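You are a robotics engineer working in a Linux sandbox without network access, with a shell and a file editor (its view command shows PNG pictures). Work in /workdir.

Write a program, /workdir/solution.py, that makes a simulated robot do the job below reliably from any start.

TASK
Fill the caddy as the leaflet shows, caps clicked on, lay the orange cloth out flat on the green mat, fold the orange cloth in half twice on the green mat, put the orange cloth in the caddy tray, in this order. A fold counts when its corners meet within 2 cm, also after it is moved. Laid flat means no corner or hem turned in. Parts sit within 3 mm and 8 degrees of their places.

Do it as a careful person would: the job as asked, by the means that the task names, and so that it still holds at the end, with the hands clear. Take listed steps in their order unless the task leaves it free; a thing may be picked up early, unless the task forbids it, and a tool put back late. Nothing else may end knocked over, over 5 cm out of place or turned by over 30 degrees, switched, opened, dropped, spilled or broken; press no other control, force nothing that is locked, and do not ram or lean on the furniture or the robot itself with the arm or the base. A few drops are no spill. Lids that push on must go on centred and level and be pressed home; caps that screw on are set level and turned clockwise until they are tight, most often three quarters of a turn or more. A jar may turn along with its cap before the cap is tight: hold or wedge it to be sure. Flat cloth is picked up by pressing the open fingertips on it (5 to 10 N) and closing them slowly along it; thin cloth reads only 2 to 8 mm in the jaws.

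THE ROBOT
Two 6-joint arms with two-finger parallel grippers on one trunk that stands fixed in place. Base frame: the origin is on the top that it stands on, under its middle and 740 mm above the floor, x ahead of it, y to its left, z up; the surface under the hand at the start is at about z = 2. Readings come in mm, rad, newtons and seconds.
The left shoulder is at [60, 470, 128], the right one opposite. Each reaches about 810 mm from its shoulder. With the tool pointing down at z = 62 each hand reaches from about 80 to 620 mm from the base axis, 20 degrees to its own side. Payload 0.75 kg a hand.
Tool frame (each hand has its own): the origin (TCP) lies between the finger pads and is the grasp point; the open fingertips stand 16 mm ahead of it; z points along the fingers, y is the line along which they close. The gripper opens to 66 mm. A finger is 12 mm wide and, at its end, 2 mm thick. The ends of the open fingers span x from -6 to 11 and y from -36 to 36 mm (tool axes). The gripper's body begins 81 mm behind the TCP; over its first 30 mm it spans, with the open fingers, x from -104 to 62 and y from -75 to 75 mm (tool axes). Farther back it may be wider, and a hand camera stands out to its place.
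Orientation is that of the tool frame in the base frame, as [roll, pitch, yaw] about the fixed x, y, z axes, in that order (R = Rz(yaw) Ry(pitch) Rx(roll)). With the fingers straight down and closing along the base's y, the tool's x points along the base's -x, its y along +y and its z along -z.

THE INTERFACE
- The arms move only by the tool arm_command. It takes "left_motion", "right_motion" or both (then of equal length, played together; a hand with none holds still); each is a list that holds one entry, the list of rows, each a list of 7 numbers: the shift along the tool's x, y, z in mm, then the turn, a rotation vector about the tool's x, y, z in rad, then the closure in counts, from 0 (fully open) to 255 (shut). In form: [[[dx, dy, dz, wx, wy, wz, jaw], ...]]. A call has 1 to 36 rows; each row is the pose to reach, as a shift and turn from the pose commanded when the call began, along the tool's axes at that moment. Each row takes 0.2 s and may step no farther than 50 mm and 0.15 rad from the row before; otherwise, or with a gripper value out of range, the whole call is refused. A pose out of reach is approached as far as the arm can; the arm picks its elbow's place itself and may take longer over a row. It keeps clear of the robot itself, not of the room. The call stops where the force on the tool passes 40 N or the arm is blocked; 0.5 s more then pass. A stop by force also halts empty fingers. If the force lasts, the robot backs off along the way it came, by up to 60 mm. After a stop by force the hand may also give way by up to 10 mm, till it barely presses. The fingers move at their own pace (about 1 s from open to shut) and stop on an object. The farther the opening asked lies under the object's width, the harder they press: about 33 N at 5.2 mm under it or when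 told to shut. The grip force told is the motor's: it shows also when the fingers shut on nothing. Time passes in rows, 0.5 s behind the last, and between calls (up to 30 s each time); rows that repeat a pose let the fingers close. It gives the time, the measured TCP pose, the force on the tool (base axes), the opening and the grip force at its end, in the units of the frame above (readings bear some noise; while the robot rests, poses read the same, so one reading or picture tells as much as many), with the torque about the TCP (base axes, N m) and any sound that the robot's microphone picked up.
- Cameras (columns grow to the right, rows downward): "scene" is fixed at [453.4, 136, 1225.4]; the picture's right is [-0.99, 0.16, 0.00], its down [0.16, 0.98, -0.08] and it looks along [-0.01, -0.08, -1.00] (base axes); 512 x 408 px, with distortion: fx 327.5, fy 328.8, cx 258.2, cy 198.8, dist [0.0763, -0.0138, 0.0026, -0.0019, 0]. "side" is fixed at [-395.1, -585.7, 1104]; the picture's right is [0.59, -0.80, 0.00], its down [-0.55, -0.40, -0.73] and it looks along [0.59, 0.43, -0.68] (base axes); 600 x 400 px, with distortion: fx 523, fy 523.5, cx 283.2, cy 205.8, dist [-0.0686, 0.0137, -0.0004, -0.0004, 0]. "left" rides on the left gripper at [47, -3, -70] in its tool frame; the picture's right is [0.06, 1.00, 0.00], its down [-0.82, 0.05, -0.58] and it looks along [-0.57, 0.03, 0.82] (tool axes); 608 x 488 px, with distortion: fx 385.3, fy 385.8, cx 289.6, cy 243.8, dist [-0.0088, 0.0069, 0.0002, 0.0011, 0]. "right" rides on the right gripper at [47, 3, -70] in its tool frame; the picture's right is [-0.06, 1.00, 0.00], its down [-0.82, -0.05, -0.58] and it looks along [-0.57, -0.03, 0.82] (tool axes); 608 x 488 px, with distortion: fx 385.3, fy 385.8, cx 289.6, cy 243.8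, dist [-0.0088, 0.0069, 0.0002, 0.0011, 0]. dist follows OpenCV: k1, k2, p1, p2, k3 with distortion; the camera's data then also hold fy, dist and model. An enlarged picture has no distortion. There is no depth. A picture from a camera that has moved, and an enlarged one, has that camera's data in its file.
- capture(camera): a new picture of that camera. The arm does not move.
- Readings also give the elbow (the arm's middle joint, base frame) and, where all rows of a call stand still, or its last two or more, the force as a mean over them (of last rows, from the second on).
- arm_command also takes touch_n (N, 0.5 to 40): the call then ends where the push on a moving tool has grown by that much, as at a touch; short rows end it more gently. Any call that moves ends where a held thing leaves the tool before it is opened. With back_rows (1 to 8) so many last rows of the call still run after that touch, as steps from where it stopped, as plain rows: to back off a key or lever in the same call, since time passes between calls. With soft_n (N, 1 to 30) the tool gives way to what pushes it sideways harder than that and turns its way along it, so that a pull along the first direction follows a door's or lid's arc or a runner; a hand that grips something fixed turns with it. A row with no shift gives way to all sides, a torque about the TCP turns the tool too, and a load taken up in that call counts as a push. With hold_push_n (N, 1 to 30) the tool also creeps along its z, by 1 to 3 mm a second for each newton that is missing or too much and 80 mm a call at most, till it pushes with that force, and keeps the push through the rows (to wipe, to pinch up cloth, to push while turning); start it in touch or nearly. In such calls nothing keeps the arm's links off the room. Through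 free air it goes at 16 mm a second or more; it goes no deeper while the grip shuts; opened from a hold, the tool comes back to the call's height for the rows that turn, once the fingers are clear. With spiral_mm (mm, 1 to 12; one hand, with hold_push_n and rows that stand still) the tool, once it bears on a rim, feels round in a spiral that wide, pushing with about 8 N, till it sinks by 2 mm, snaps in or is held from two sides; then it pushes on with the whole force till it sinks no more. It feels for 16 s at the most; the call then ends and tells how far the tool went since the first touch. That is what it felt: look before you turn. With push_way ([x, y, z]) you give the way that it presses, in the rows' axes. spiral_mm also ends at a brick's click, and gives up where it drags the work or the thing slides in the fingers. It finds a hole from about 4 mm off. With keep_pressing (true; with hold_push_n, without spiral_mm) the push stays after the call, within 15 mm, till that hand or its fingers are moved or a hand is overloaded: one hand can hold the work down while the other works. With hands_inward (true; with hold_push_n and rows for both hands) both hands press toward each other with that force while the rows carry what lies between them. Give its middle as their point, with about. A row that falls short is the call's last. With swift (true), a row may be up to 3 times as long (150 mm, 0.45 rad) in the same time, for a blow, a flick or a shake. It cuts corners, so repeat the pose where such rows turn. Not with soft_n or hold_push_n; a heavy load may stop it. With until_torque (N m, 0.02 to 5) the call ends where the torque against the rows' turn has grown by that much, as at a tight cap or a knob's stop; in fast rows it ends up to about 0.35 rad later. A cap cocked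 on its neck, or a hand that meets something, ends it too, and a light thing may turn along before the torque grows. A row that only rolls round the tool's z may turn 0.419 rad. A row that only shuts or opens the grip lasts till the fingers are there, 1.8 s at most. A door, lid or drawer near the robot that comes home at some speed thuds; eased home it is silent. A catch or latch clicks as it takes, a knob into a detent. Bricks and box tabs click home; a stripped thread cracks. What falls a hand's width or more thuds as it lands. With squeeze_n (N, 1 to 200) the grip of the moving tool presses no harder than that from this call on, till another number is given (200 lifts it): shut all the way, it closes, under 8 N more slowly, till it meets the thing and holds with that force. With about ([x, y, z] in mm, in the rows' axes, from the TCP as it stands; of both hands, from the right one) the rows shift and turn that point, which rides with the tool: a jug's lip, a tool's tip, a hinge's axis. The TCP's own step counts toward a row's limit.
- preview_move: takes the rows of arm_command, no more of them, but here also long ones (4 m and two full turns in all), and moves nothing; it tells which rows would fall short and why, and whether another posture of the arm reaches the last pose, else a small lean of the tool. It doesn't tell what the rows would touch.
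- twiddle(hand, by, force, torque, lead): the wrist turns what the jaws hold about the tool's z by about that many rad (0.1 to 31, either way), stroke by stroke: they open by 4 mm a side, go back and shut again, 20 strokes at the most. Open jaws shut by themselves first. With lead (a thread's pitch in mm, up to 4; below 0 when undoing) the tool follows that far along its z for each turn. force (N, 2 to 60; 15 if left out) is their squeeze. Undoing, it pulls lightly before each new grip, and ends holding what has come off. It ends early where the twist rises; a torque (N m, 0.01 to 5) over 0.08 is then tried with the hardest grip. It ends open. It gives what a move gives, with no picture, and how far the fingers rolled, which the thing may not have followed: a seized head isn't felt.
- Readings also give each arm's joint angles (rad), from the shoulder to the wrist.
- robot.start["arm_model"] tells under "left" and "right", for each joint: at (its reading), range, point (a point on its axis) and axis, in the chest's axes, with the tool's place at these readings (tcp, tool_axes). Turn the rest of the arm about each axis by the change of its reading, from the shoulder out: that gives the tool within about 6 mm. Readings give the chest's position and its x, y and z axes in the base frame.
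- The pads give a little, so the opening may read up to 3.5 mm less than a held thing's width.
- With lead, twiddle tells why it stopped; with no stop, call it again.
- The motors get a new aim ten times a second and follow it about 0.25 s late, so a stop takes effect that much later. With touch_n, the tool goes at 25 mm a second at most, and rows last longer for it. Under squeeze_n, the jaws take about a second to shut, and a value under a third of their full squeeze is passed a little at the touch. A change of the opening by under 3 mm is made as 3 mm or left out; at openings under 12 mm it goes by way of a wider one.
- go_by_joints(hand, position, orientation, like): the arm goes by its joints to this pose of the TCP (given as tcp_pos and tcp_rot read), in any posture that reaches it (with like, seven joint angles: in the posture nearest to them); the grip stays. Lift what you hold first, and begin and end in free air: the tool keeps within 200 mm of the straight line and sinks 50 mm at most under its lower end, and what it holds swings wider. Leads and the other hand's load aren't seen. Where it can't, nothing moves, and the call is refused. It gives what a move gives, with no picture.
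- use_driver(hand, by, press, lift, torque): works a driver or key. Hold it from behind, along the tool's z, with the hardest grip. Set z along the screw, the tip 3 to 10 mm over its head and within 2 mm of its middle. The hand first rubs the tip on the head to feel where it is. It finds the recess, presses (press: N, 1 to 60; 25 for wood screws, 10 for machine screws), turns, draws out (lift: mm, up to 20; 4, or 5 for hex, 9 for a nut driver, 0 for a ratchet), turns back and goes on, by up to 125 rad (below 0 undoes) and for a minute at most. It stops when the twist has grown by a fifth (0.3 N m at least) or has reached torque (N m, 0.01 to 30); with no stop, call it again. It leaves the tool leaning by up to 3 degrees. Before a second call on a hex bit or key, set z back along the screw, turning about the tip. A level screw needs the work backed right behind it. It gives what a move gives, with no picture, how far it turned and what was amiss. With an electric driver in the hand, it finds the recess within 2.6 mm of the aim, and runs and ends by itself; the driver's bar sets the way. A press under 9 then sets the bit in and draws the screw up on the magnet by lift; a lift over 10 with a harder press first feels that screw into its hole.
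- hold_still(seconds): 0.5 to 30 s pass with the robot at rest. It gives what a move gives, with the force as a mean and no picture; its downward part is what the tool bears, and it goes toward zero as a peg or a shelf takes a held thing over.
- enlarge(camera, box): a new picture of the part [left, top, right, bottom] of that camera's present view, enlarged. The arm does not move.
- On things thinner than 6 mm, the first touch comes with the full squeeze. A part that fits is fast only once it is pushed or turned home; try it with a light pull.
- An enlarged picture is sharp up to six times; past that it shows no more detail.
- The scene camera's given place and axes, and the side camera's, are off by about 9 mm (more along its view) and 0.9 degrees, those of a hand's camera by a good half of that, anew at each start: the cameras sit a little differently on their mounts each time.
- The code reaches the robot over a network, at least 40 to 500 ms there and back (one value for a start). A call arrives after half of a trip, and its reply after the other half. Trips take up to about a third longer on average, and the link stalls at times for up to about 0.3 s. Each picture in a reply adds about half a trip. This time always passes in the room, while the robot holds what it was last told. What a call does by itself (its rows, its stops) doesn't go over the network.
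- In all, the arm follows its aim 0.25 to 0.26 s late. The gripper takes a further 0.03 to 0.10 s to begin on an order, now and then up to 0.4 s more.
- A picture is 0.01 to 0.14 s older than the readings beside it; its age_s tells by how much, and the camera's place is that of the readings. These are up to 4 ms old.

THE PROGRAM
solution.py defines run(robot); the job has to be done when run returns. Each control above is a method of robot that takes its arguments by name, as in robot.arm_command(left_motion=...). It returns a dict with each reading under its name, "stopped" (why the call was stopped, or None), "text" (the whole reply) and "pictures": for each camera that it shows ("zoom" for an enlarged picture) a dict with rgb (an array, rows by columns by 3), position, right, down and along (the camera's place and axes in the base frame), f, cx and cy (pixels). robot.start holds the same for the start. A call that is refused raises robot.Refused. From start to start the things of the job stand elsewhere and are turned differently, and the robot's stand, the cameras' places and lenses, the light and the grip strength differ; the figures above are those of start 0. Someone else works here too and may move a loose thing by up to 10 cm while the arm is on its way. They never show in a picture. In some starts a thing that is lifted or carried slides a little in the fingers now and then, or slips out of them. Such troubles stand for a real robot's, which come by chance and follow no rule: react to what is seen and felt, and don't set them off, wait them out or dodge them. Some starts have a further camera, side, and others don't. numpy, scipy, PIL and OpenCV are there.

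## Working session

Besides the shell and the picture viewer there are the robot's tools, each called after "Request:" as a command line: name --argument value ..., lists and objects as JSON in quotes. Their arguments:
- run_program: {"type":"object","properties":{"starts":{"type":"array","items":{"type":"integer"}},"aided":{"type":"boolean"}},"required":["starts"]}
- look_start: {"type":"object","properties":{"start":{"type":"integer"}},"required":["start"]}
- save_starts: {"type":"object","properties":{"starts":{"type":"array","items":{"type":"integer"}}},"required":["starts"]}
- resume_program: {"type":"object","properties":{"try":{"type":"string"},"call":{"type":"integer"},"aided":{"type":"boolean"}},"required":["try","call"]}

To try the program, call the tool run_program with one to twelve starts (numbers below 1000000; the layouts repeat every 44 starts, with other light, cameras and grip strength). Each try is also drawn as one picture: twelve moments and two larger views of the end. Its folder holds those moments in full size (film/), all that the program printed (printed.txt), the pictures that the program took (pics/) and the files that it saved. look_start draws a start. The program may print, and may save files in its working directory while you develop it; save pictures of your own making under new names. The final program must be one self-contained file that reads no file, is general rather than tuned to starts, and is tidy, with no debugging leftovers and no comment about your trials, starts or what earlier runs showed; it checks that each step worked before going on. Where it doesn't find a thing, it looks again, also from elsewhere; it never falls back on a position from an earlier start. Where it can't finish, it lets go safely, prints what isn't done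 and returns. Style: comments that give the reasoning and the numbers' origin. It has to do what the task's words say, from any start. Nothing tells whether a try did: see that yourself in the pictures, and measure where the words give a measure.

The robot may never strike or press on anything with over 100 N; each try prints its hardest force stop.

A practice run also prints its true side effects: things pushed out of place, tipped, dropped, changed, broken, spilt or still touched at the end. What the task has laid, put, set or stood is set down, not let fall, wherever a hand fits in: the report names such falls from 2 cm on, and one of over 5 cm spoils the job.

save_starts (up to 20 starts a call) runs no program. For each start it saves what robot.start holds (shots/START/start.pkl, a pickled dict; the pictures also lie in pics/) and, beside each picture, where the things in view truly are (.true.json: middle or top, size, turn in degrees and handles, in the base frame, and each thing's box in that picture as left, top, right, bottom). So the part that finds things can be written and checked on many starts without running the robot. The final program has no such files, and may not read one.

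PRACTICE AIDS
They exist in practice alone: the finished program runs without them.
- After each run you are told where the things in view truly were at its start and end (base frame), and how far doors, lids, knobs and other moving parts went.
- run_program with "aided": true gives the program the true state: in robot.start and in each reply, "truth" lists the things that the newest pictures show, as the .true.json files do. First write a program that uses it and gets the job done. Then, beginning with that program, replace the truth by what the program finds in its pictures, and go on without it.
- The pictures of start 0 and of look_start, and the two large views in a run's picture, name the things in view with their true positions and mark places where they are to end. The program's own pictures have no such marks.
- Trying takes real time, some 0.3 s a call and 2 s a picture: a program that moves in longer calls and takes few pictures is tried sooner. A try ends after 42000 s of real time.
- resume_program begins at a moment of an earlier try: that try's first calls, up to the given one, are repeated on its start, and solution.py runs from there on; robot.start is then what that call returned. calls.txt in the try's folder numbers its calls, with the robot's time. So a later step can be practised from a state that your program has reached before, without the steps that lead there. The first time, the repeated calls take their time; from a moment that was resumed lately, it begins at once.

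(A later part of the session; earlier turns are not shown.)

```bash
cd /workdir && ls && wc -l src/*.py x*.py
```

```text
base.py
cal.pkl
cal2.pkl
col.py
dry.py
e1.py
e2.py
e3.py
fit0.py
fit1.py
fit2.py
fit3.py
fit4.py
fit5.py
fit6.py
last.sh
mk.sh
mont.py
off.py
pics
plan.py
reach.py
runs
shots
smoke.py
solution.py
src
start0
summ.py
t1.py
t2.py
t3.py
t4.py
t5.py
t6.py
t7.py
tips.py
v
x1.py
x10.py
x11.py
x12.py
x13.py
x14.py
x15.py
x16.py
x17.py
x2.py
x3.py
x4.py
x5.py
x5lib.py
x6.py
x7.py
x8.py
x9.py
   289 src/a_core.py
   334 src/b_sight.py
   252 src/c_rig.py
    77 src/dev.py
   259 src/e_cloth.py
     5 x1.py
    11 x10.py
    16 x11.py
    34 x12.py
    14 x13.py
    15 x14.py
    11 x15.py
    23 x16.py
     3 x17.py
    26 x2.py
    49 x3.py
    53 x4.py
    42 x5.py
   168 x5lib.py
    20 x6.py
    14 x7.py
     9 x8.py
    19 x9.py
  1743 total
```

```bash
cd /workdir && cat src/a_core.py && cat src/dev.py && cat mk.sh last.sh
```

```text
import copy

import cv2
import numpy as np
from scipy.ndimage import binary_fill_holes, distance_transform_edt, map_coordinates
from scipy.optimize import least_squares
from scipy.spatial.transform import Rotation

# ---------------------------------------------------------------------------
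# Geometry.  Lengths are mm and angles rad; a pose is (position, axes as columns).
# ---------------------------------------------------------------------------

X, Y, Z = np.eye(3)


class Trouble(Exception):
    """A step could not be done, and trying on would not help."""


class Setback(Trouble):
    """An attempt went wrong, and another may go better."""


def turn(vector):
    return cv2.Rodrigues(np.asarray(vector, float))[0]


def turn_of(axes):
    return Rotation.from_matrix(axes).as_rotvec()


def unit(vector):
    vector = np.asarray(vector, float)
    return vector / (np.linalg.norm(vector, axis=-1, keepdims=True) + 1e-12)


def length(vector):
    return np.linalg.norm(vector, axis=-1)


def wrap(angle):
    return (angle + np.pi) % (2 * np.pi) - np.pi


def level(angle):
    """The level unit vector with this bearing."""
    return np.array([np.cos(angle), np.sin(angle), 0.0])


def bearing(vector):
    return np.arctan2(vector[1], vector[0])


def at_height(point, z):
    return np.array([point[0], point[1], z], float)


def tool_axes(heading, lean=0.0, spin=0.0):
    """Fingers down, then leant to point along the heading, then rolled about themselves."""
    return turn(Z * heading) @ turn(-Y * lean) @ np.diag([-1.0, 1.0, -1.0]) @ turn(Z * spin)


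def between(first, last, share):
    return (first[0] + share * (last[0] - first[0]),
            first[1] @ turn(share * turn_of(first[1].T @ last[1])))


class Camera:
    """A picture with the lens and the pose that it was taken with."""

    def __init__(self, picture):
        self.rgb = picture.get("rgb")
        self.position = np.array(picture["position"], float)
        u, _, vt = np.linalg.svd(np.array([picture[k] for k in ("right", "down", "along")], float).T)
        self.axes = u @ vt
        self.focus = np.array([picture["f"], picture.get("fy", picture["f"])], float)
        self.middle = np.array([picture["cx"], picture["cy"]], float)
        self.dist = np.array(picture.get("dist", [0] * 5), float)

    def placed(self, position, axes):
        other = copy.copy(self)
        other.position, other.axes = position, axes
        return other

    def nudged(self, change):
        return self.placed(self.position + change[:3], turn(change[3:6]) @ self.axes)

    def depth(self, points):
        return (np.asarray(points) - self.position) @ self.axes[:, 2]

    def project(self, points):
        local = (np.asarray(points, float) - self.position) @ self.axes
        # The lens model holds only near the picture, so what lies far outside is pinned there.
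        x, y = (np.clip(local[..., k] / np.maximum(local[..., 2], 1e-3), -1.5, 1.5) for k in (0, 1))
        k1, k2, p1, p2, k3 = self.dist
        r2 = x * x + y * y
        gain = 1 + r2 * (k1 + r2 * (k2 + r2 * k3))
        bent = np.stack([x * gain + 2 * p1 * x * y + p2 * (r2 + 2 * x * x),
                         y * gain + p1 * (r2 + 2 * y * y) + 2 * p2 * x * y], -1)
        return bent * self.focus + self.middle

    def sees(self, points, margin=3):
        pixels = self.project(points)
        size = np.array(self.rgb.shape[1::-1])
        return (self.depth(points) > 20) & np.all((pixels >= margin) & (pixels <= size - 1 - margin), -1)

    def rays(self, pixels):
        matrix = np.array([[self.focus[0], 0, self.middle[0]], [0, self.focus[1], self.middle[1]], [0, 0, 1]])
        pixels = np.asarray(pixels, float)
        flat = cv2.undistortPoints(pixels.reshape(-1, 1, 2), matrix, self.dist).reshape(-1, 2)
        return (np.c_[flat, np.ones(len(flat))] @ self.axes.T).reshape(pixels.shape[:-1] + (3,))

    def on_plane(self, pixels, z):
        rays = self.rays(pixels)
        return self.position + rays * ((z - self.position[2]) / rays[..., 2])[..., None]


def sample(image, pixels, order=1):
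    return map_coordinates(image, [pixels[..., 1], pixels[..., 0]], order=order, mode="nearest")


# ---------------------------------------------------------------------------
# One arm: its kinematics, and how the truth and the command differ from its readings.
# ---------------------------------------------------------------------------

# Shoulder to elbow, elbow to wrist, wrist to TCP, the upper arm's kink and the joints' ranges,
# all from robot.start["arm_model"].  Joints: waist, shoulder, elbow, roll, pitch, roll.
UPPER_ARM, FOREARM, WRIST, KINK = 305.9, 300.0, 199.7, 0.1956
LOWEST = np.array([-3.0, -1.78, 0.20, -3.0, -1.78, -3.0])
HIGHEST = np.array([3.0, 1.19, 3.05, 3.0, 2.15, 3.0])
FLANGE = np.array([[0, 0, 1], [0, 1, 0], [-1, 0, 0.0]])
# A soft joint stops short of its command: by its give times the arm's weight on it (rad per
# kg m) and by its friction (rad).  Both are first guesses; Arm.learn() refines them.
GIVE = np.array([0, -0.018, -0.027, -0.3, 0, 0])
FRICTION = np.array([0.005, 0.010, 0.0105, 0.0035, 0.006, 0.007])
# How far each error of an arm is to be expected from zero.  The task's text gives "some
# millimetres and 2 to 6 degrees" at the tool, and 5 mm and half a degree for a hand's camera.
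ERROR_SPREAD = np.r_[0.015, [0.03] * 5,     # the joints' zeros
                     0.05, 0.05, 0.1, 0.1,  # bending under weight, shoulder to wrist pitch
                     4, 4, 4, 0.01, 0.01,   # the foot's place and tilt
                     [3.5] * 3, [0.006] * 3]  # the camera on its mount


class Arm:
    def __init__(self, name, start):
        self.name = name
        self.shoulder = np.array(start["arm_model"][name]["point"][1], float) + [0, 0, start["chest position"][2]]
        self.errors = np.zeros(len(ERROR_SPREAD))
        # The left arm is the right one's mirror image, so three of its joints count backwards.
        self.signs = np.array([-1, 1, 1, -1, 1, -1]) if name == "left" else np.ones(6)
        self.jaw = 0
        self.read(start)
        self.way = np.zeros(6)
        self.lead = np.array([-FRICTION, 0 * FRICTION, FRICTION])
        self.goal = self.q
        self.aim = self.forward(self.q + GIVE * self.weight(self.q))
        self.aim_known = False
        self.target = None
        # The camera's mount as the task's text gives it: pitched by 35 degrees, rolled by 0.06 rad.
        roll = turn(Z * (-0.06 if name == "left" else 0.06))
        self.mount = (roll @ [47.0, 0, -70.0], roll @ turn(-Y * np.radians(35)) @ turn(Z * np.pi / 2))
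        self.lens = Camera(start["pictures"][name])
        self.sightings, self.tips = [], None

    def read(self, reply):
        self.reading = (np.array(reply[self.name + "_tcp_pos"], float),
                        Rotation.from_euler("xyz", reply[self.name + "_tcp_rot"]).as_matrix())
        self.q = np.array(reply[self.name + "_joint angles"])[[0, 1, 3, 4, 5, 6]] * self.signs
        self.width = reply[self.name + "_width"]
        self.force = np.array(reply[self.name + "_wrist_force"], float)

    def links(self, q):
        """The tool's pose, and each joint's axis and a point on it."""
        waist = turn(Z * q[0])
        upper = waist @ turn(Y * (q[1] + KINK - np.pi / 2))
        fore = upper @ turn(Y * (q[2] - KINK))
        rolled = fore @ turn(X * q[3])
        hand = rolled @ turn(Y * q[4]) @ turn(X * q[5])
        elbow = self.shoulder + UPPER_ARM * upper[:, 0]
        wrist = elbow + FOREARM * fore[:, 0]
        return ((wrist + WRIST * hand[:, 0], hand @ FLANGE),
                np.array([Z, waist[:, 1], waist[:, 1], fore[:, 0], rolled[:, 1], hand[:, 0]]),
                np.array([self.shoulder, self.shoulder, elbow, wrist, wrist, wrist]))

    def forward(self, q):
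        return self.links(q)[0]

    def inverse(self, pose, near=None):
        """The joints for a pose, with the wrist the way nearest to `near`; None out of reach."""
        position, axes = pose
        wrist = position - WRIST * axes[:, 2] - self.shoulder
        cosine = (wrist @ wrist - UPPER_ARM ** 2 - FOREARM ** 2) / (2 * UPPER_ARM * FOREARM)
        if abs(cosine) > 1:
            return None
        bend = np.arccos(cosine)
        rise = (np.arctan2(wrist[2], np.hypot(wrist[0], wrist[1]))
                + np.arctan2(FOREARM * np.sin(bend), UPPER_ARM + FOREARM * np.cos(bend)))
        m = (turn(Z * bearing(wrist)) @ turn(Y * (bend - rise))).T @ axes @ FLANGE.T
        first, last = np.arctan2(m[1, 0], -m[2, 0]), np.arctan2(m[0, 1], m[0, 2])
        pitch = np.arccos(np.clip(m[0, 0], -1, 1))
        ways = np.array([[first, pitch, last], [wrap(first + np.pi), -pitch, wrap(last + np.pi)]])
        apart = np.abs(ways[:, 0]) if near is None else length(ways - near[3:])
        return np.r_[bearing(wrist), np.pi / 2 - rise - KINK, bend + KINK, ways[np.argmin(apart)]]

    def weight(self, q):
        """The arm's weight as a moment about each joint (kg m), from rough masses of its links."""
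        (position, axes), joint_axes, points = self.links(q)
        centres = np.array([(points[1] + points[2]) / 2, (points[2] + points[3]) / 2, points[3],
                            position - 90 * axes[:, 2]])
        masses = np.array([1.0, 0.9, 0.3, 0.8]) * (np.array([2, 3, 5, 6]) > np.arange(6)[:, None])
        arms = masses @ centres - masses.sum(1)[:, None] * points
        return (arms[:, 0] * joint_axes[:, 1] - arms[:, 1] * joint_axes[:, 0]) / 1000

    def joint_errors(self, q):
        return self.errors[:6] + np.r_[0, self.errors[6:10], 0] * self.weight(q)

    def truly(self, q):
        """Where the tool truly is when the joints read q."""
        position, axes = self.forward(q + self.joint_errors(q))
        tilt = turn([self.errors[13], self.errors[14], 0])
        return self.shoulder + self.errors[10:13] + tilt @ (position - self.shoulder), tilt @ axes

    def joints_for(self, pose, near=None):
        """What the joints have to read for the tool to be truly at this pose; None out of reach."""
        tilt = turn([self.errors[13], self.errors[14], 0]).T
        true_q = self.inverse((self.shoulder + tilt @ (pose[0] - self.shoulder - self.errors[10:13]),
                               tilt @ pose[1]), near)
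        if true_q is None:
            return None
        q = true_q - self.joint_errors(true_q - self.errors[:6])
        return q if np.all((q > LOWEST) & (q < HIGHEST)) else None

    def reaches(self, pose, elbow=0.45):
        """Whether the pose can be had with the elbow bent at least so far; a straight arm is weak."""
        q = self.joints_for(pose)
        return q is not None and q[2] > elbow

    def read_camera(self, camera):
        """A picture's own pose is free of the readings' noise, so it gives the joints best."""
        axes = camera.axes @ self.mount[1].T
        q = self.inverse((camera.position - axes @ self.mount[0], axes), self.q)
        if q is not None and np.abs(q - self.q).max() < 0.1:
            self.q = q

    def true_mount(self, errors=None):
        errors = self.errors if errors is None else errors
        return self.mount[0] + errors[15:18], turn(errors[18:21]) @ self.mount[1]

    def eye(self, pose):
        """The hand camera's pose when the tool is at this one."""
        offset, axes = self.true_mount()
        return pose[0] + pose[1] @ offset, pose[1] @ axes

    def eye_slopes(self, q):
        """How the hand camera shifts and turns with each of the arm's errors, as columns."""
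        pose, joint_axes, points = self.links(q + self.joint_errors(q))
        eye, none = self.eye(pose)[0], np.zeros((3, 3))
        joints = np.c_[np.cross(joint_axes, eye - points), joint_axes].T
        tilts = np.c_[np.cross([X, Y], eye - self.shoulder), [X, Y]].T
        return np.c_[joints, (joints * self.weight(q))[:, 1:5], np.r_[np.eye(3), none], tilts,
                     np.r_[pose[1], none], np.r_[none, pose[1]]]

    @property
    def pose(self):
        return self.truly(self.q)

    def heading(self, point):
        return bearing(np.asarray(point)[:2] - self.shoulder[:2])

    def command_for(self, q):
        """The pose to command so that the joints go on to q, given the way that each goes."""
        change = q - self.goal
        self.way = np.where(np.abs(change) > 3e-4, np.sign(change), self.way)
        self.goal = np.where(np.abs(change) > 3e-4, q, self.goal)
        self.aim_q = q + GIVE * self.weight(q) + self.lead[self.way.astype(int) + 1, np.arange(6)]
        return self.forward(self.aim_q)

    def learn(self, start_q):
        """After a free move: what is left to the goal corrects the command or the joints' leads."""
        short = self.goal - self.q
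        if not self.aim_known:
            # Pressing shifts the command by an amount that isn't told, but doesn't turn it.
            self.aim = (self.aim[0] + self.reading[0] - self.forward(self.goal)[0], self.aim[1])
            self.aim_known = True
        elif np.abs(short).max() < 0.04:
            moved = np.abs(self.q - start_q) > 0.001
            self.lead[self.way.astype(int) + 1, np.arange(6)] += 0.6 * short * moved
            usual = np.outer([-1, 0, 1], FRICTION)
            self.lead = usual + np.clip(self.lead - usual, -0.015, 0.015)


# ---- dev only ----
import builtins, pickle, time, traceback
np.set_printoptions(suppress=True,linewidth=200,precision=1)
def print(*a):
    with open('out.txt','a') as f: builtins.print(*a,file=f)
class Spy:
    def __init__(s,robot):
        s._r=robot; s.start=robot.start; s.Refused=robot.Refused; s.log=[]; s.t0=time.time(); s.last=robot.start; s.truth={}; s.npic=0; s.quiet=False
        s.note(robot.start); s.my=s.truth['green mat']['top'][1] if 'green mat' in s.truth else None
    def note(s,r):
        T=r.get('truth') or []
        for t in (T['things'] if isinstance(T,dict) else T): s.truth[t['name']]=t
    def __getattr__(s,k):
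        f=getattr(s._r,k)
        def g(**kw):
            r=f(**kw); s.note(r)
            d={a:v for a,v in r.items() if a!='pictures'}; d.update(call=k,kw=kw,wall=time.time()-s.t0); s.log.append(d)
            if 'time_s' in r: s.last=r
            if k=='go_by_joints': print(f"  #{len(s.log)} t={r['time_s']} gbj {kw['hand']}",np.array(r[kw['hand']+'_tcp_pos'])-kw['position'],r['stopped'])
            if k=='arm_command' and not s.quiet:
                o={a:v for a,v in kw.items() if 'motion' not in a}
                for h in ('left','right'):
                    if h+'_motion' in kw:
                        arm=getattr(DEV['rig'],h); arm.read(r); p=arm.pose[0]; m=kw[h+'_motion'][0]
                        print(f"  #{len(s.log)} t={r['time_s']} w={time.time()-s.t0:.0f} {h[0]} n={len(m)} jaw={m[-1][6]} p={p} err={(p-arm.target[0]) if arm.target else ''} F={r[h+'_wrist_force']} wd={r[h+'_width']} {o or ''}")
                x=r['text'].split('time_s')[0].strip()
                if r['stopped'] or len(x)>40: print('     TEXT',x[:400])
                if 'sound' in r: print('     SOUND',r['sound'])
            return r
        return g
DEV={}
def tw(p):
    """true base frame -> my frame"""
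    rig=DEV['rig']; return rig.mat.world(np.array(p,float)-[374,rig.robot.my,0])
def tcloth(tag=''):
    c=DEV['rig'].robot.truth['orange cloth']; C=tw(c['own_corners'])
    if tag: print('  CLOTH',tag,C.round().astype(int).tolist(),c['lies_open'],c['top_z'])
    return C
def film(name,P,half=260):
    rig=DEV['rig']; r=rig.robot
    if name not in rig.fixed_cameras: return
    c=Camera(r.start['pictures'][name]); u=c.project(np.array(P,float)); k=half*c.focus[0]/c.depth(P); H,W=c.rgb.shape[:2]
    r.enlarge(camera=name,box=[int(v) for v in (max(0,u[0]-k*W/H),max(0,u[1]-k),min(W,u[0]+k*W/H),min(H,u[1]+k))])
_lf=Rig.learn_from
def _learn_from(self,arm,camera):
    n=len(arm.sightings); c=_lf(self,arm,camera)
    if len(arm.sightings)>n:
        s=arm.sightings[-1][1]; d=s.change[:3]+np.cross(s.change[3:6],arm.pose[0]-s.camera.position)
        print(f'  #{len(self.robot.log)} sight {arm.name} n={s.count} share={s.share:.2f} tip moved {d} rot {length(s.change[3:6])*57.3:.2f}')
    else: print(f'  #{len(self.robot.log)} no sighting {arm.name}')
    return c
Rig.learn_from=_learn_from
def dev_run(robot,job):
    spy=Spy(robot); rig=DEV['rig']=Rig(spy)
    try: job(rig)
    except Exception: print(traceback.format_exc())
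    finally: pickle.dump(spy.log,open('log.pkl','wb'))
def save_outline(o,tag,marks=()):
    """plan picture of an outline + its cameras, for offline work"""
    C=tcloth(); n=len(DEV['rig'].robot.log)+DEV.get('base',0); save_state()
    pickle.dump(dict(cams=[{k:v for k,v in c.__dict__.items()} for c in o.cameras],around=o.origin+330,C=C,mat=DEV['rig'].mat.place,tag=tag,marks=marks),open(f'o{n:03d}.pkl','wb'))
def save_state():
    rig=DEV['rig']; keep=lambda o,drop:{k:v for k,v in o.__dict__.items() if k not in drop}
    pickle.dump(dict(arms=[dict(keep(a,('sightings','lens')),sightings=[(q,dict(equations=s.equations,places=s.places,pose=(s.camera.position,s.camera.axes))) for q,s in a.sightings]) for a in rig.arms],
        mat=rig.mat.place,caddy=rig.caddy.place,empty=rig.caddy.empty,my=rig.robot.my,truth=rig.robot.truth),open(f's{len(rig.robot.log)+DEV.get("base",0):03d}.pkl','wb'))
def resume_run(robot,job,run,call):
    import types
    st=pickle.load(open(f'/workdir/runs/{run}/s{call:03d}.pkl','rb')); start=pickle.load(open(f'/workdir/shots/{int(run.split("start")[1])%44}/start.pkl','rb'))
    spy=Spy(robot); spy.start=start; spy.truth=st['truth']; spy.my=st['my']; rig=DEV['rig']=Rig(spy); DEV['base']=call
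    rig.caddy=Caddy(st['caddy']); rig.caddy.empty=st['empty']; rig.mat=Mat(st['mat'],rig.caddy); rig.mat.loose=.5; rig.surveyed=True
    for a,d in zip(rig.arms,st['arms']):
        a.__dict__.update(d); a.sightings=[(q,types.SimpleNamespace(equations=s['equations'],places=s['places'],camera=a.lens.placed(*s['pose']))) for q,s in d['sightings']]
    try: job(rig)
    except Exception: print(traceback.format_exc())
    finally: pickle.dump(spy.log,open('log.pkl','wb'))
#!/bin/bash
# usage: mk.sh xN.py  -> solution.py (dev build)
cat src/[a-z]_*.py src/dev.py "$@" > solution.py && python3 -c "import ast;ast.parse(open('solution.py').read())"
#!/bin/bash
d=$(ls -d runs/* | tail -1); echo $d; grep -E "${1:-CLOTH|TEXT|Error|Setback|SOUND}" $d/out.txt | cut -c1-200; ls $d/pics/*.png | xargs -n1 basename | tr '\n' ' '
```

```bash
cd /workdir && cat src/c_rig.py
```

```text
# ---------------------------------------------------------------------------
# The robot as a whole: moving its arms to true poses, and looking.
# ---------------------------------------------------------------------------

ROW_TIME, ROWS_A_CALL = 0.2, 36
SHUT, FULL_WIDTH = 255, 66.0
# Views of a point from which an arm's errors can be told apart, as
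# (heading away from the arm's own, lean, spin, distance).
CALIBRATION_VIEWS = [(0, 0.0, 0, 400), (0.45, 0.35, 0.3, 280), (0, 0.0, 0.9, 260), (0, 0.55, 0, 270),
                     (-0.45, 0.3, -0.3, 250), (0, 0.0, -0.9, 260)]


def jaw_for(width):
    return int(round(np.clip(SHUT * (1 - width / FULL_WIDTH), 0, SHUT)))


class Rig:
    def __init__(self, robot):
        self.robot = robot
        self.left, self.right = Arm("left", robot.start), Arm("right", robot.start)
        self.arms = (self.left, self.right)
        self.fixed_cameras = [name for name in ("scene", "side") if name in robot.start["pictures"]]
        self.caddy = self.mat = None
        self.surveyed = False

    @property
    def landmarks(self):
        return [self.caddy, self.mat]

    def rows_for(self, arm, poses):
        """What the joints have to read at each of these true poses."""
        plan, q = [], arm.q
        for pose in poses:
            q = arm.joints_for(pose, q)
            if q is None:
                raise Setback("the %s hand cannot reach %s" % (arm.name, pose[0].round()))
            plan.append(q)
        return plan

    def move(self, paths, speed=190.0, turning=0.55, jaws=None, rest=0, free=True, **options):
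        """Takes each arm's tool through its list of true poses along straight lines, in step.

        Speed is in mm/s and turning in rad/s.  `free` says that nothing pushes on the tools, so
        that where they end tells of the joints' friction.
        """
        corners = {arm: [arm.target or arm.pose] + list(path) for arm, path in paths.items()}
        poses = {arm: [] for arm in paths}
        for k in range(len(next(iter(paths.values())))):
            seconds = max(max(length(c[k + 1][0] - c[k][0]) / speed,
                              length(turn_of(c[k][1].T @ c[k + 1][1])) / turning) for c in corners.values())
            count = max(1, int(np.ceil(seconds / ROW_TIME)))
            for arm, c in corners.items():
                poses[arm] += [between(c[k], c[k + 1], (n + 1) / count) for n in range(count)]
        plans = {arm: self.rows_for(arm, poses[arm] + poses[arm][-1:] * rest) for arm in paths}
        for arm, path in paths.items():
            arm.target = path[-1]
        return self.play(plans, jaws, free, **options)

    def swing(self, goals, jaws=None):
        """Takes each arm to a true pose by turning its joints evenly, which no wrist can snag on."""
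        ends = {arm: self.rows_for(arm, [pose])[0] for arm, pose in goals.items()}
        count = 1 + int(max(np.abs(q - arm.q).max() for arm, q in ends.items()) / 0.12)
        for arm, pose in goals.items():
            arm.target = pose
        return self.play({arm: list(np.linspace(arm.q, q, count + 1)[1:]) for arm, q in ends.items()}, jaws)

    def play(self, plans, jaws=None, free=True, **options):
        """Sends each arm through its list of joint readings; returns the last reply."""
        before = {arm: arm.q for arm in plans}
        for arm, jaw in (jaws or {}).items():
            arm.jaw = jaw
        steps = {arm: [(arm.forward(arm.q), arm.aim)] + [(arm.forward(q), arm.command_for(q)) for q in plan]
                 for arm, plan in plans.items()}
        rows = {arm: [] for arm in plans}
        for k in range(1, len(next(iter(steps.values())))):
            # A row may step 50 mm and 0.15 rad at the most; a longer one is cut up.
            count = 1 + int(max(max(length(s[k][1][0] - s[k - 1][1][0]) / 48,
                                    length(turn_of(s[k - 1][1][1].T @ s[k][1][1])) / 0.135) for s in steps.values()))
            for arm, s in steps.items():
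                rows[arm] += [tuple(between(a, b, (n + 1) / count) for a, b in zip(s[k - 1], s[k]))
                              for n in range(count)]
        first, total = 0, len(next(iter(rows.values())))
        while first < total:
            # Beyond 1.4 rad from a call's start, rotation vectors step farther than their turns do.
            last = first + 1
            while last < min(total, first + ROWS_A_CALL) and all(
                    length(turn_of(arm.aim[1].T @ rows[arm][last][1][1])) < 1.4 for arm in rows):
                last += 1
            reply = self.send({arm: rows[arm][first:last] for arm in rows}, **options)
            first = total if reply["stopped"] else last
        for arm in plans:
            if free and not reply["stopped"]:
                arm.learn(before[arm])
        return reply

    def send(self, rows, gradually=False, **options):
        """One call.  Rows are (reading expected, pose commanded) for each arm.

        The fingers are told their new opening at once, or gradually over the rows.
        """
        motions = {}
        for arm, steps in rows.items():
            position, axes = arm.aim
            jaws = np.linspace(jaw_for(arm.width) if gradually else arm.jaw, arm.jaw, len(steps) + 1)[1:]
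            # Under 12 mm the gripper doesn't follow small steps, so the last of the way is one step.
            jaws[jaws > jaw_for(13)] = arm.jaw if arm.jaw > jaw_for(13) else jaw_for(13)
            motions[arm.name + "_motion"] = [[
                [*map(float, axes.T @ (aim[0] - position)), *map(float, turn_of(axes.T @ aim[1])), int(round(jaw))]
                for (_, aim), jaw in zip(steps, jaws)]]
        reply = self.robot.arm_command(**motions, **options)
        if "hand out of reach" in reply["text"] and not reply["stopped"]:
            reply["stopped"] = "out of reach"
        for arm in self.arms:
            arm.read(reply)
        for arm, steps in rows.items():
            expected, arm.aim = steps[-1]
            if "is now the measured one" in (reply["stopped"] or "") and "touch_n" not in options:
                arm.aim = arm.reading
            elif reply["stopped"]:
                # The robot has put the command where the tool got to, which only the readings tell.
                expected, aim = min(steps, key=lambda step: length(step[0][0] - arm.reading[0])
                                    + 100 * length(turn_of(step[0][1].T @ arm.reading[1])))
                arm.aim = (aim[0] + arm.reading[0] - expected[0], aim[1])
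            elif "hold_push_n" in options:
                ahead = arm.aim[1] @ options.get("push_way", Z)
                arm.aim = (arm.aim[0] + ahead * (ahead @ (arm.reading[0] - expected[0])), arm.aim[1])
            else:
                continue
            arm.goal, arm.target, arm.aim_known = arm.q, None, False
        if reply["stopped"] and "touch_n" not in options and "spiral_mm" not in options:
            raise Setback("a move was stopped: " + reply["stopped"])
        return reply

    def stay(self, jaws, rows=1, **options):
        """Works the fingers and leaves the commanded poses as they are."""
        for arm, jaw in jaws.items():
            arm.jaw = jaw
        return self.send({arm: [(arm.reading, arm.aim)] * rows for arm in jaws}, **options)

    def settle(self, arms, within=1.5, tries=3):
        """Repeats the last pose until the tools stand that near to it."""
        for _ in range(tries):
            off = [arm for arm in arms if length(arm.pose[0] - arm.target[0]) > within]
            if not off:
                return
            for arm in off:
                arm.goal = arm.q
            self.move({arm: [arm.target] for arm in off})

    def picture(self, arm):
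        """A picture from the hand's camera, with the pose that the camera truly has."""
        camera = Camera(self.robot.capture(camera=arm.name)["pictures"][arm.name])
        arm.read_camera(camera)
        return camera.placed(*arm.eye(arm.pose))

    def learn_from(self, arm, camera):
        """Refines the arm's errors by the landmarks in its newest picture, and places that anew."""
        span, slack = (0.14, 15) if not arm.sightings else (0.05, 8) if len(arm.sightings) < 4 else (0.012, 3)
        seen = Sighting(camera, self.landmarks, span, slack)
        if seen.good:
            arm.sightings.append((arm.q, seen))
            calibrate(self.arms, self.landmarks, 0.01 if self.surveyed else 100)
        return camera.placed(*arm.eye(arm.pose))

    def look(self, arm):
        return self.learn_from(arm, self.picture(arm))

    def view_of(self, arm, point, aside=0.0, lean=0.0, spin=0.0, distance=300.0, high=0.2):
        """The tool's pose that shows the point `high` rad above the picture's middle, clear of the fingers."""
        axes = tool_axes(arm.heading(point) + aside, lean, spin)
        sight = axes @ arm.mount[1] @ unit([0, -np.tan(high), 1])
        return np.asarray(point) - distance * sight - axes @ arm.mount[0], axes

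    def home(self, arm):
        """A pose above the table in front of the arm's shoulder, out of the other arm's way."""
        inward = -np.sign(arm.shoulder[1])
        return at_height(arm.shoulder + 250 * level(0.3 * inward), 280), tool_axes(0.3 * inward)

    def fix_aim(self, arm):
        """Makes the commanded pose known: rows go from it, and go_by_joints alone sets it outright."""
        arm.goal = arm.q
        aim = arm.command_for(arm.q)
        try:
            reply = self.robot.go_by_joints(hand=arm.name, position=aim[0].tolist(),
                                            orientation=Rotation.from_matrix(aim[1]).as_euler("xyz").tolist(),
                                            like=np.insert(arm.q * arm.signs, 2, 0).tolist())
        except self.robot.Refused:
            return
        arm.read(reply)
        arm.aim, arm.aim_known, arm.goal, arm.target = aim, not reply["stopped"], arm.q, None

    def rise(self, arms, height=240):
        """Lifts the hands straight up, as near to this height as they can."""
        paths = {}
        for arm in arms:
            place, axes = arm.pose
            poses = [(at_height(place, max(place[2], z)), axes) for z in np.arange(height, 0, -20)]
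            paths[arm] = [next((pose for pose in poses if arm.reaches(pose)), arm.pose)]
            arm.target = None
        self.move(paths, free=False)

    def go_home(self, arms):
        self.rise(arms)
        for arm in arms:
            self.fix_aim(arm)
        self.swing({arm: self.home(arm) for arm in arms})

    def find_station(self, rough):
        """Finds caddy and mat with the left hand's camera.  The caddy so found anchors the frame."""
        for view in CALIBRATION_VIEWS:
            self.swing({self.left: self.view_of(self.left, at_height(rough.place, 10) - 30 * Y, *view[:3], 400)})
            camera = self.picture(self.left)
            self.caddy = find_caddy(camera)
            seen = self.caddy and Sighting(camera, [self.caddy], 0.1, 25)
            self.mat = seen and seen.good and find_mat(seen.camera, self.caddy)
            if self.mat:
                self.mat.loose = 8.0
                self.learn_from(self.left, camera)
                return
        raise Trouble("the caddy and the mat were not found")

    def survey(self):
        """Finds the mat and the caddy, and calibrates both arms on them."""
        self.go_home(self.arms)
        for name in self.fixed_cameras:
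            rough = find_caddy(Camera(self.robot.capture(camera=name)["pictures"][name]))
            if rough:
                break
        else:
            raise Trouble("no fixed camera shows the caddy")
        self.find_station(rough)
        for arm in self.arms:
            # The caddy has the most edges; where it is out of reach, the arm's side of the mat serves.
            middle = self.mat.world([0, np.sign(arm.shoulder[1]) * 130, 0])
            point = self.caddy.world([90, -50, 10]) if arm is self.left else self.mat.world([60, 90, 0])
            pictures = []
            for view in CALIBRATION_VIEWS[arm is self.left:]:
                poses = [self.view_of(arm, target, *view) for target in (point, middle)]
                self.swing({arm: poses[0] if arm.reaches(poses[0], 0.6) else poses[1]})
                pictures.append(self.look(arm).rgb)
            # The last view is of the mat alone, against which the black fingertips stand out.
            self.swing({arm: self.view_of(arm, middle, 0, 0.15, 0, 300)})
            camera = self.picture(arm)
            arm.tips = find_tips(arm, pictures + [camera.rgb])
            self.learn_from(arm, camera)
            if len(arm.sightings) < 4 or arm.tips is None:
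                raise Trouble("the %s hand's camera could not be calibrated" % arm.name)
            self.swing({arm: self.home(arm)})
            self.mat.loose = 0.5
        self.surveyed = True
```

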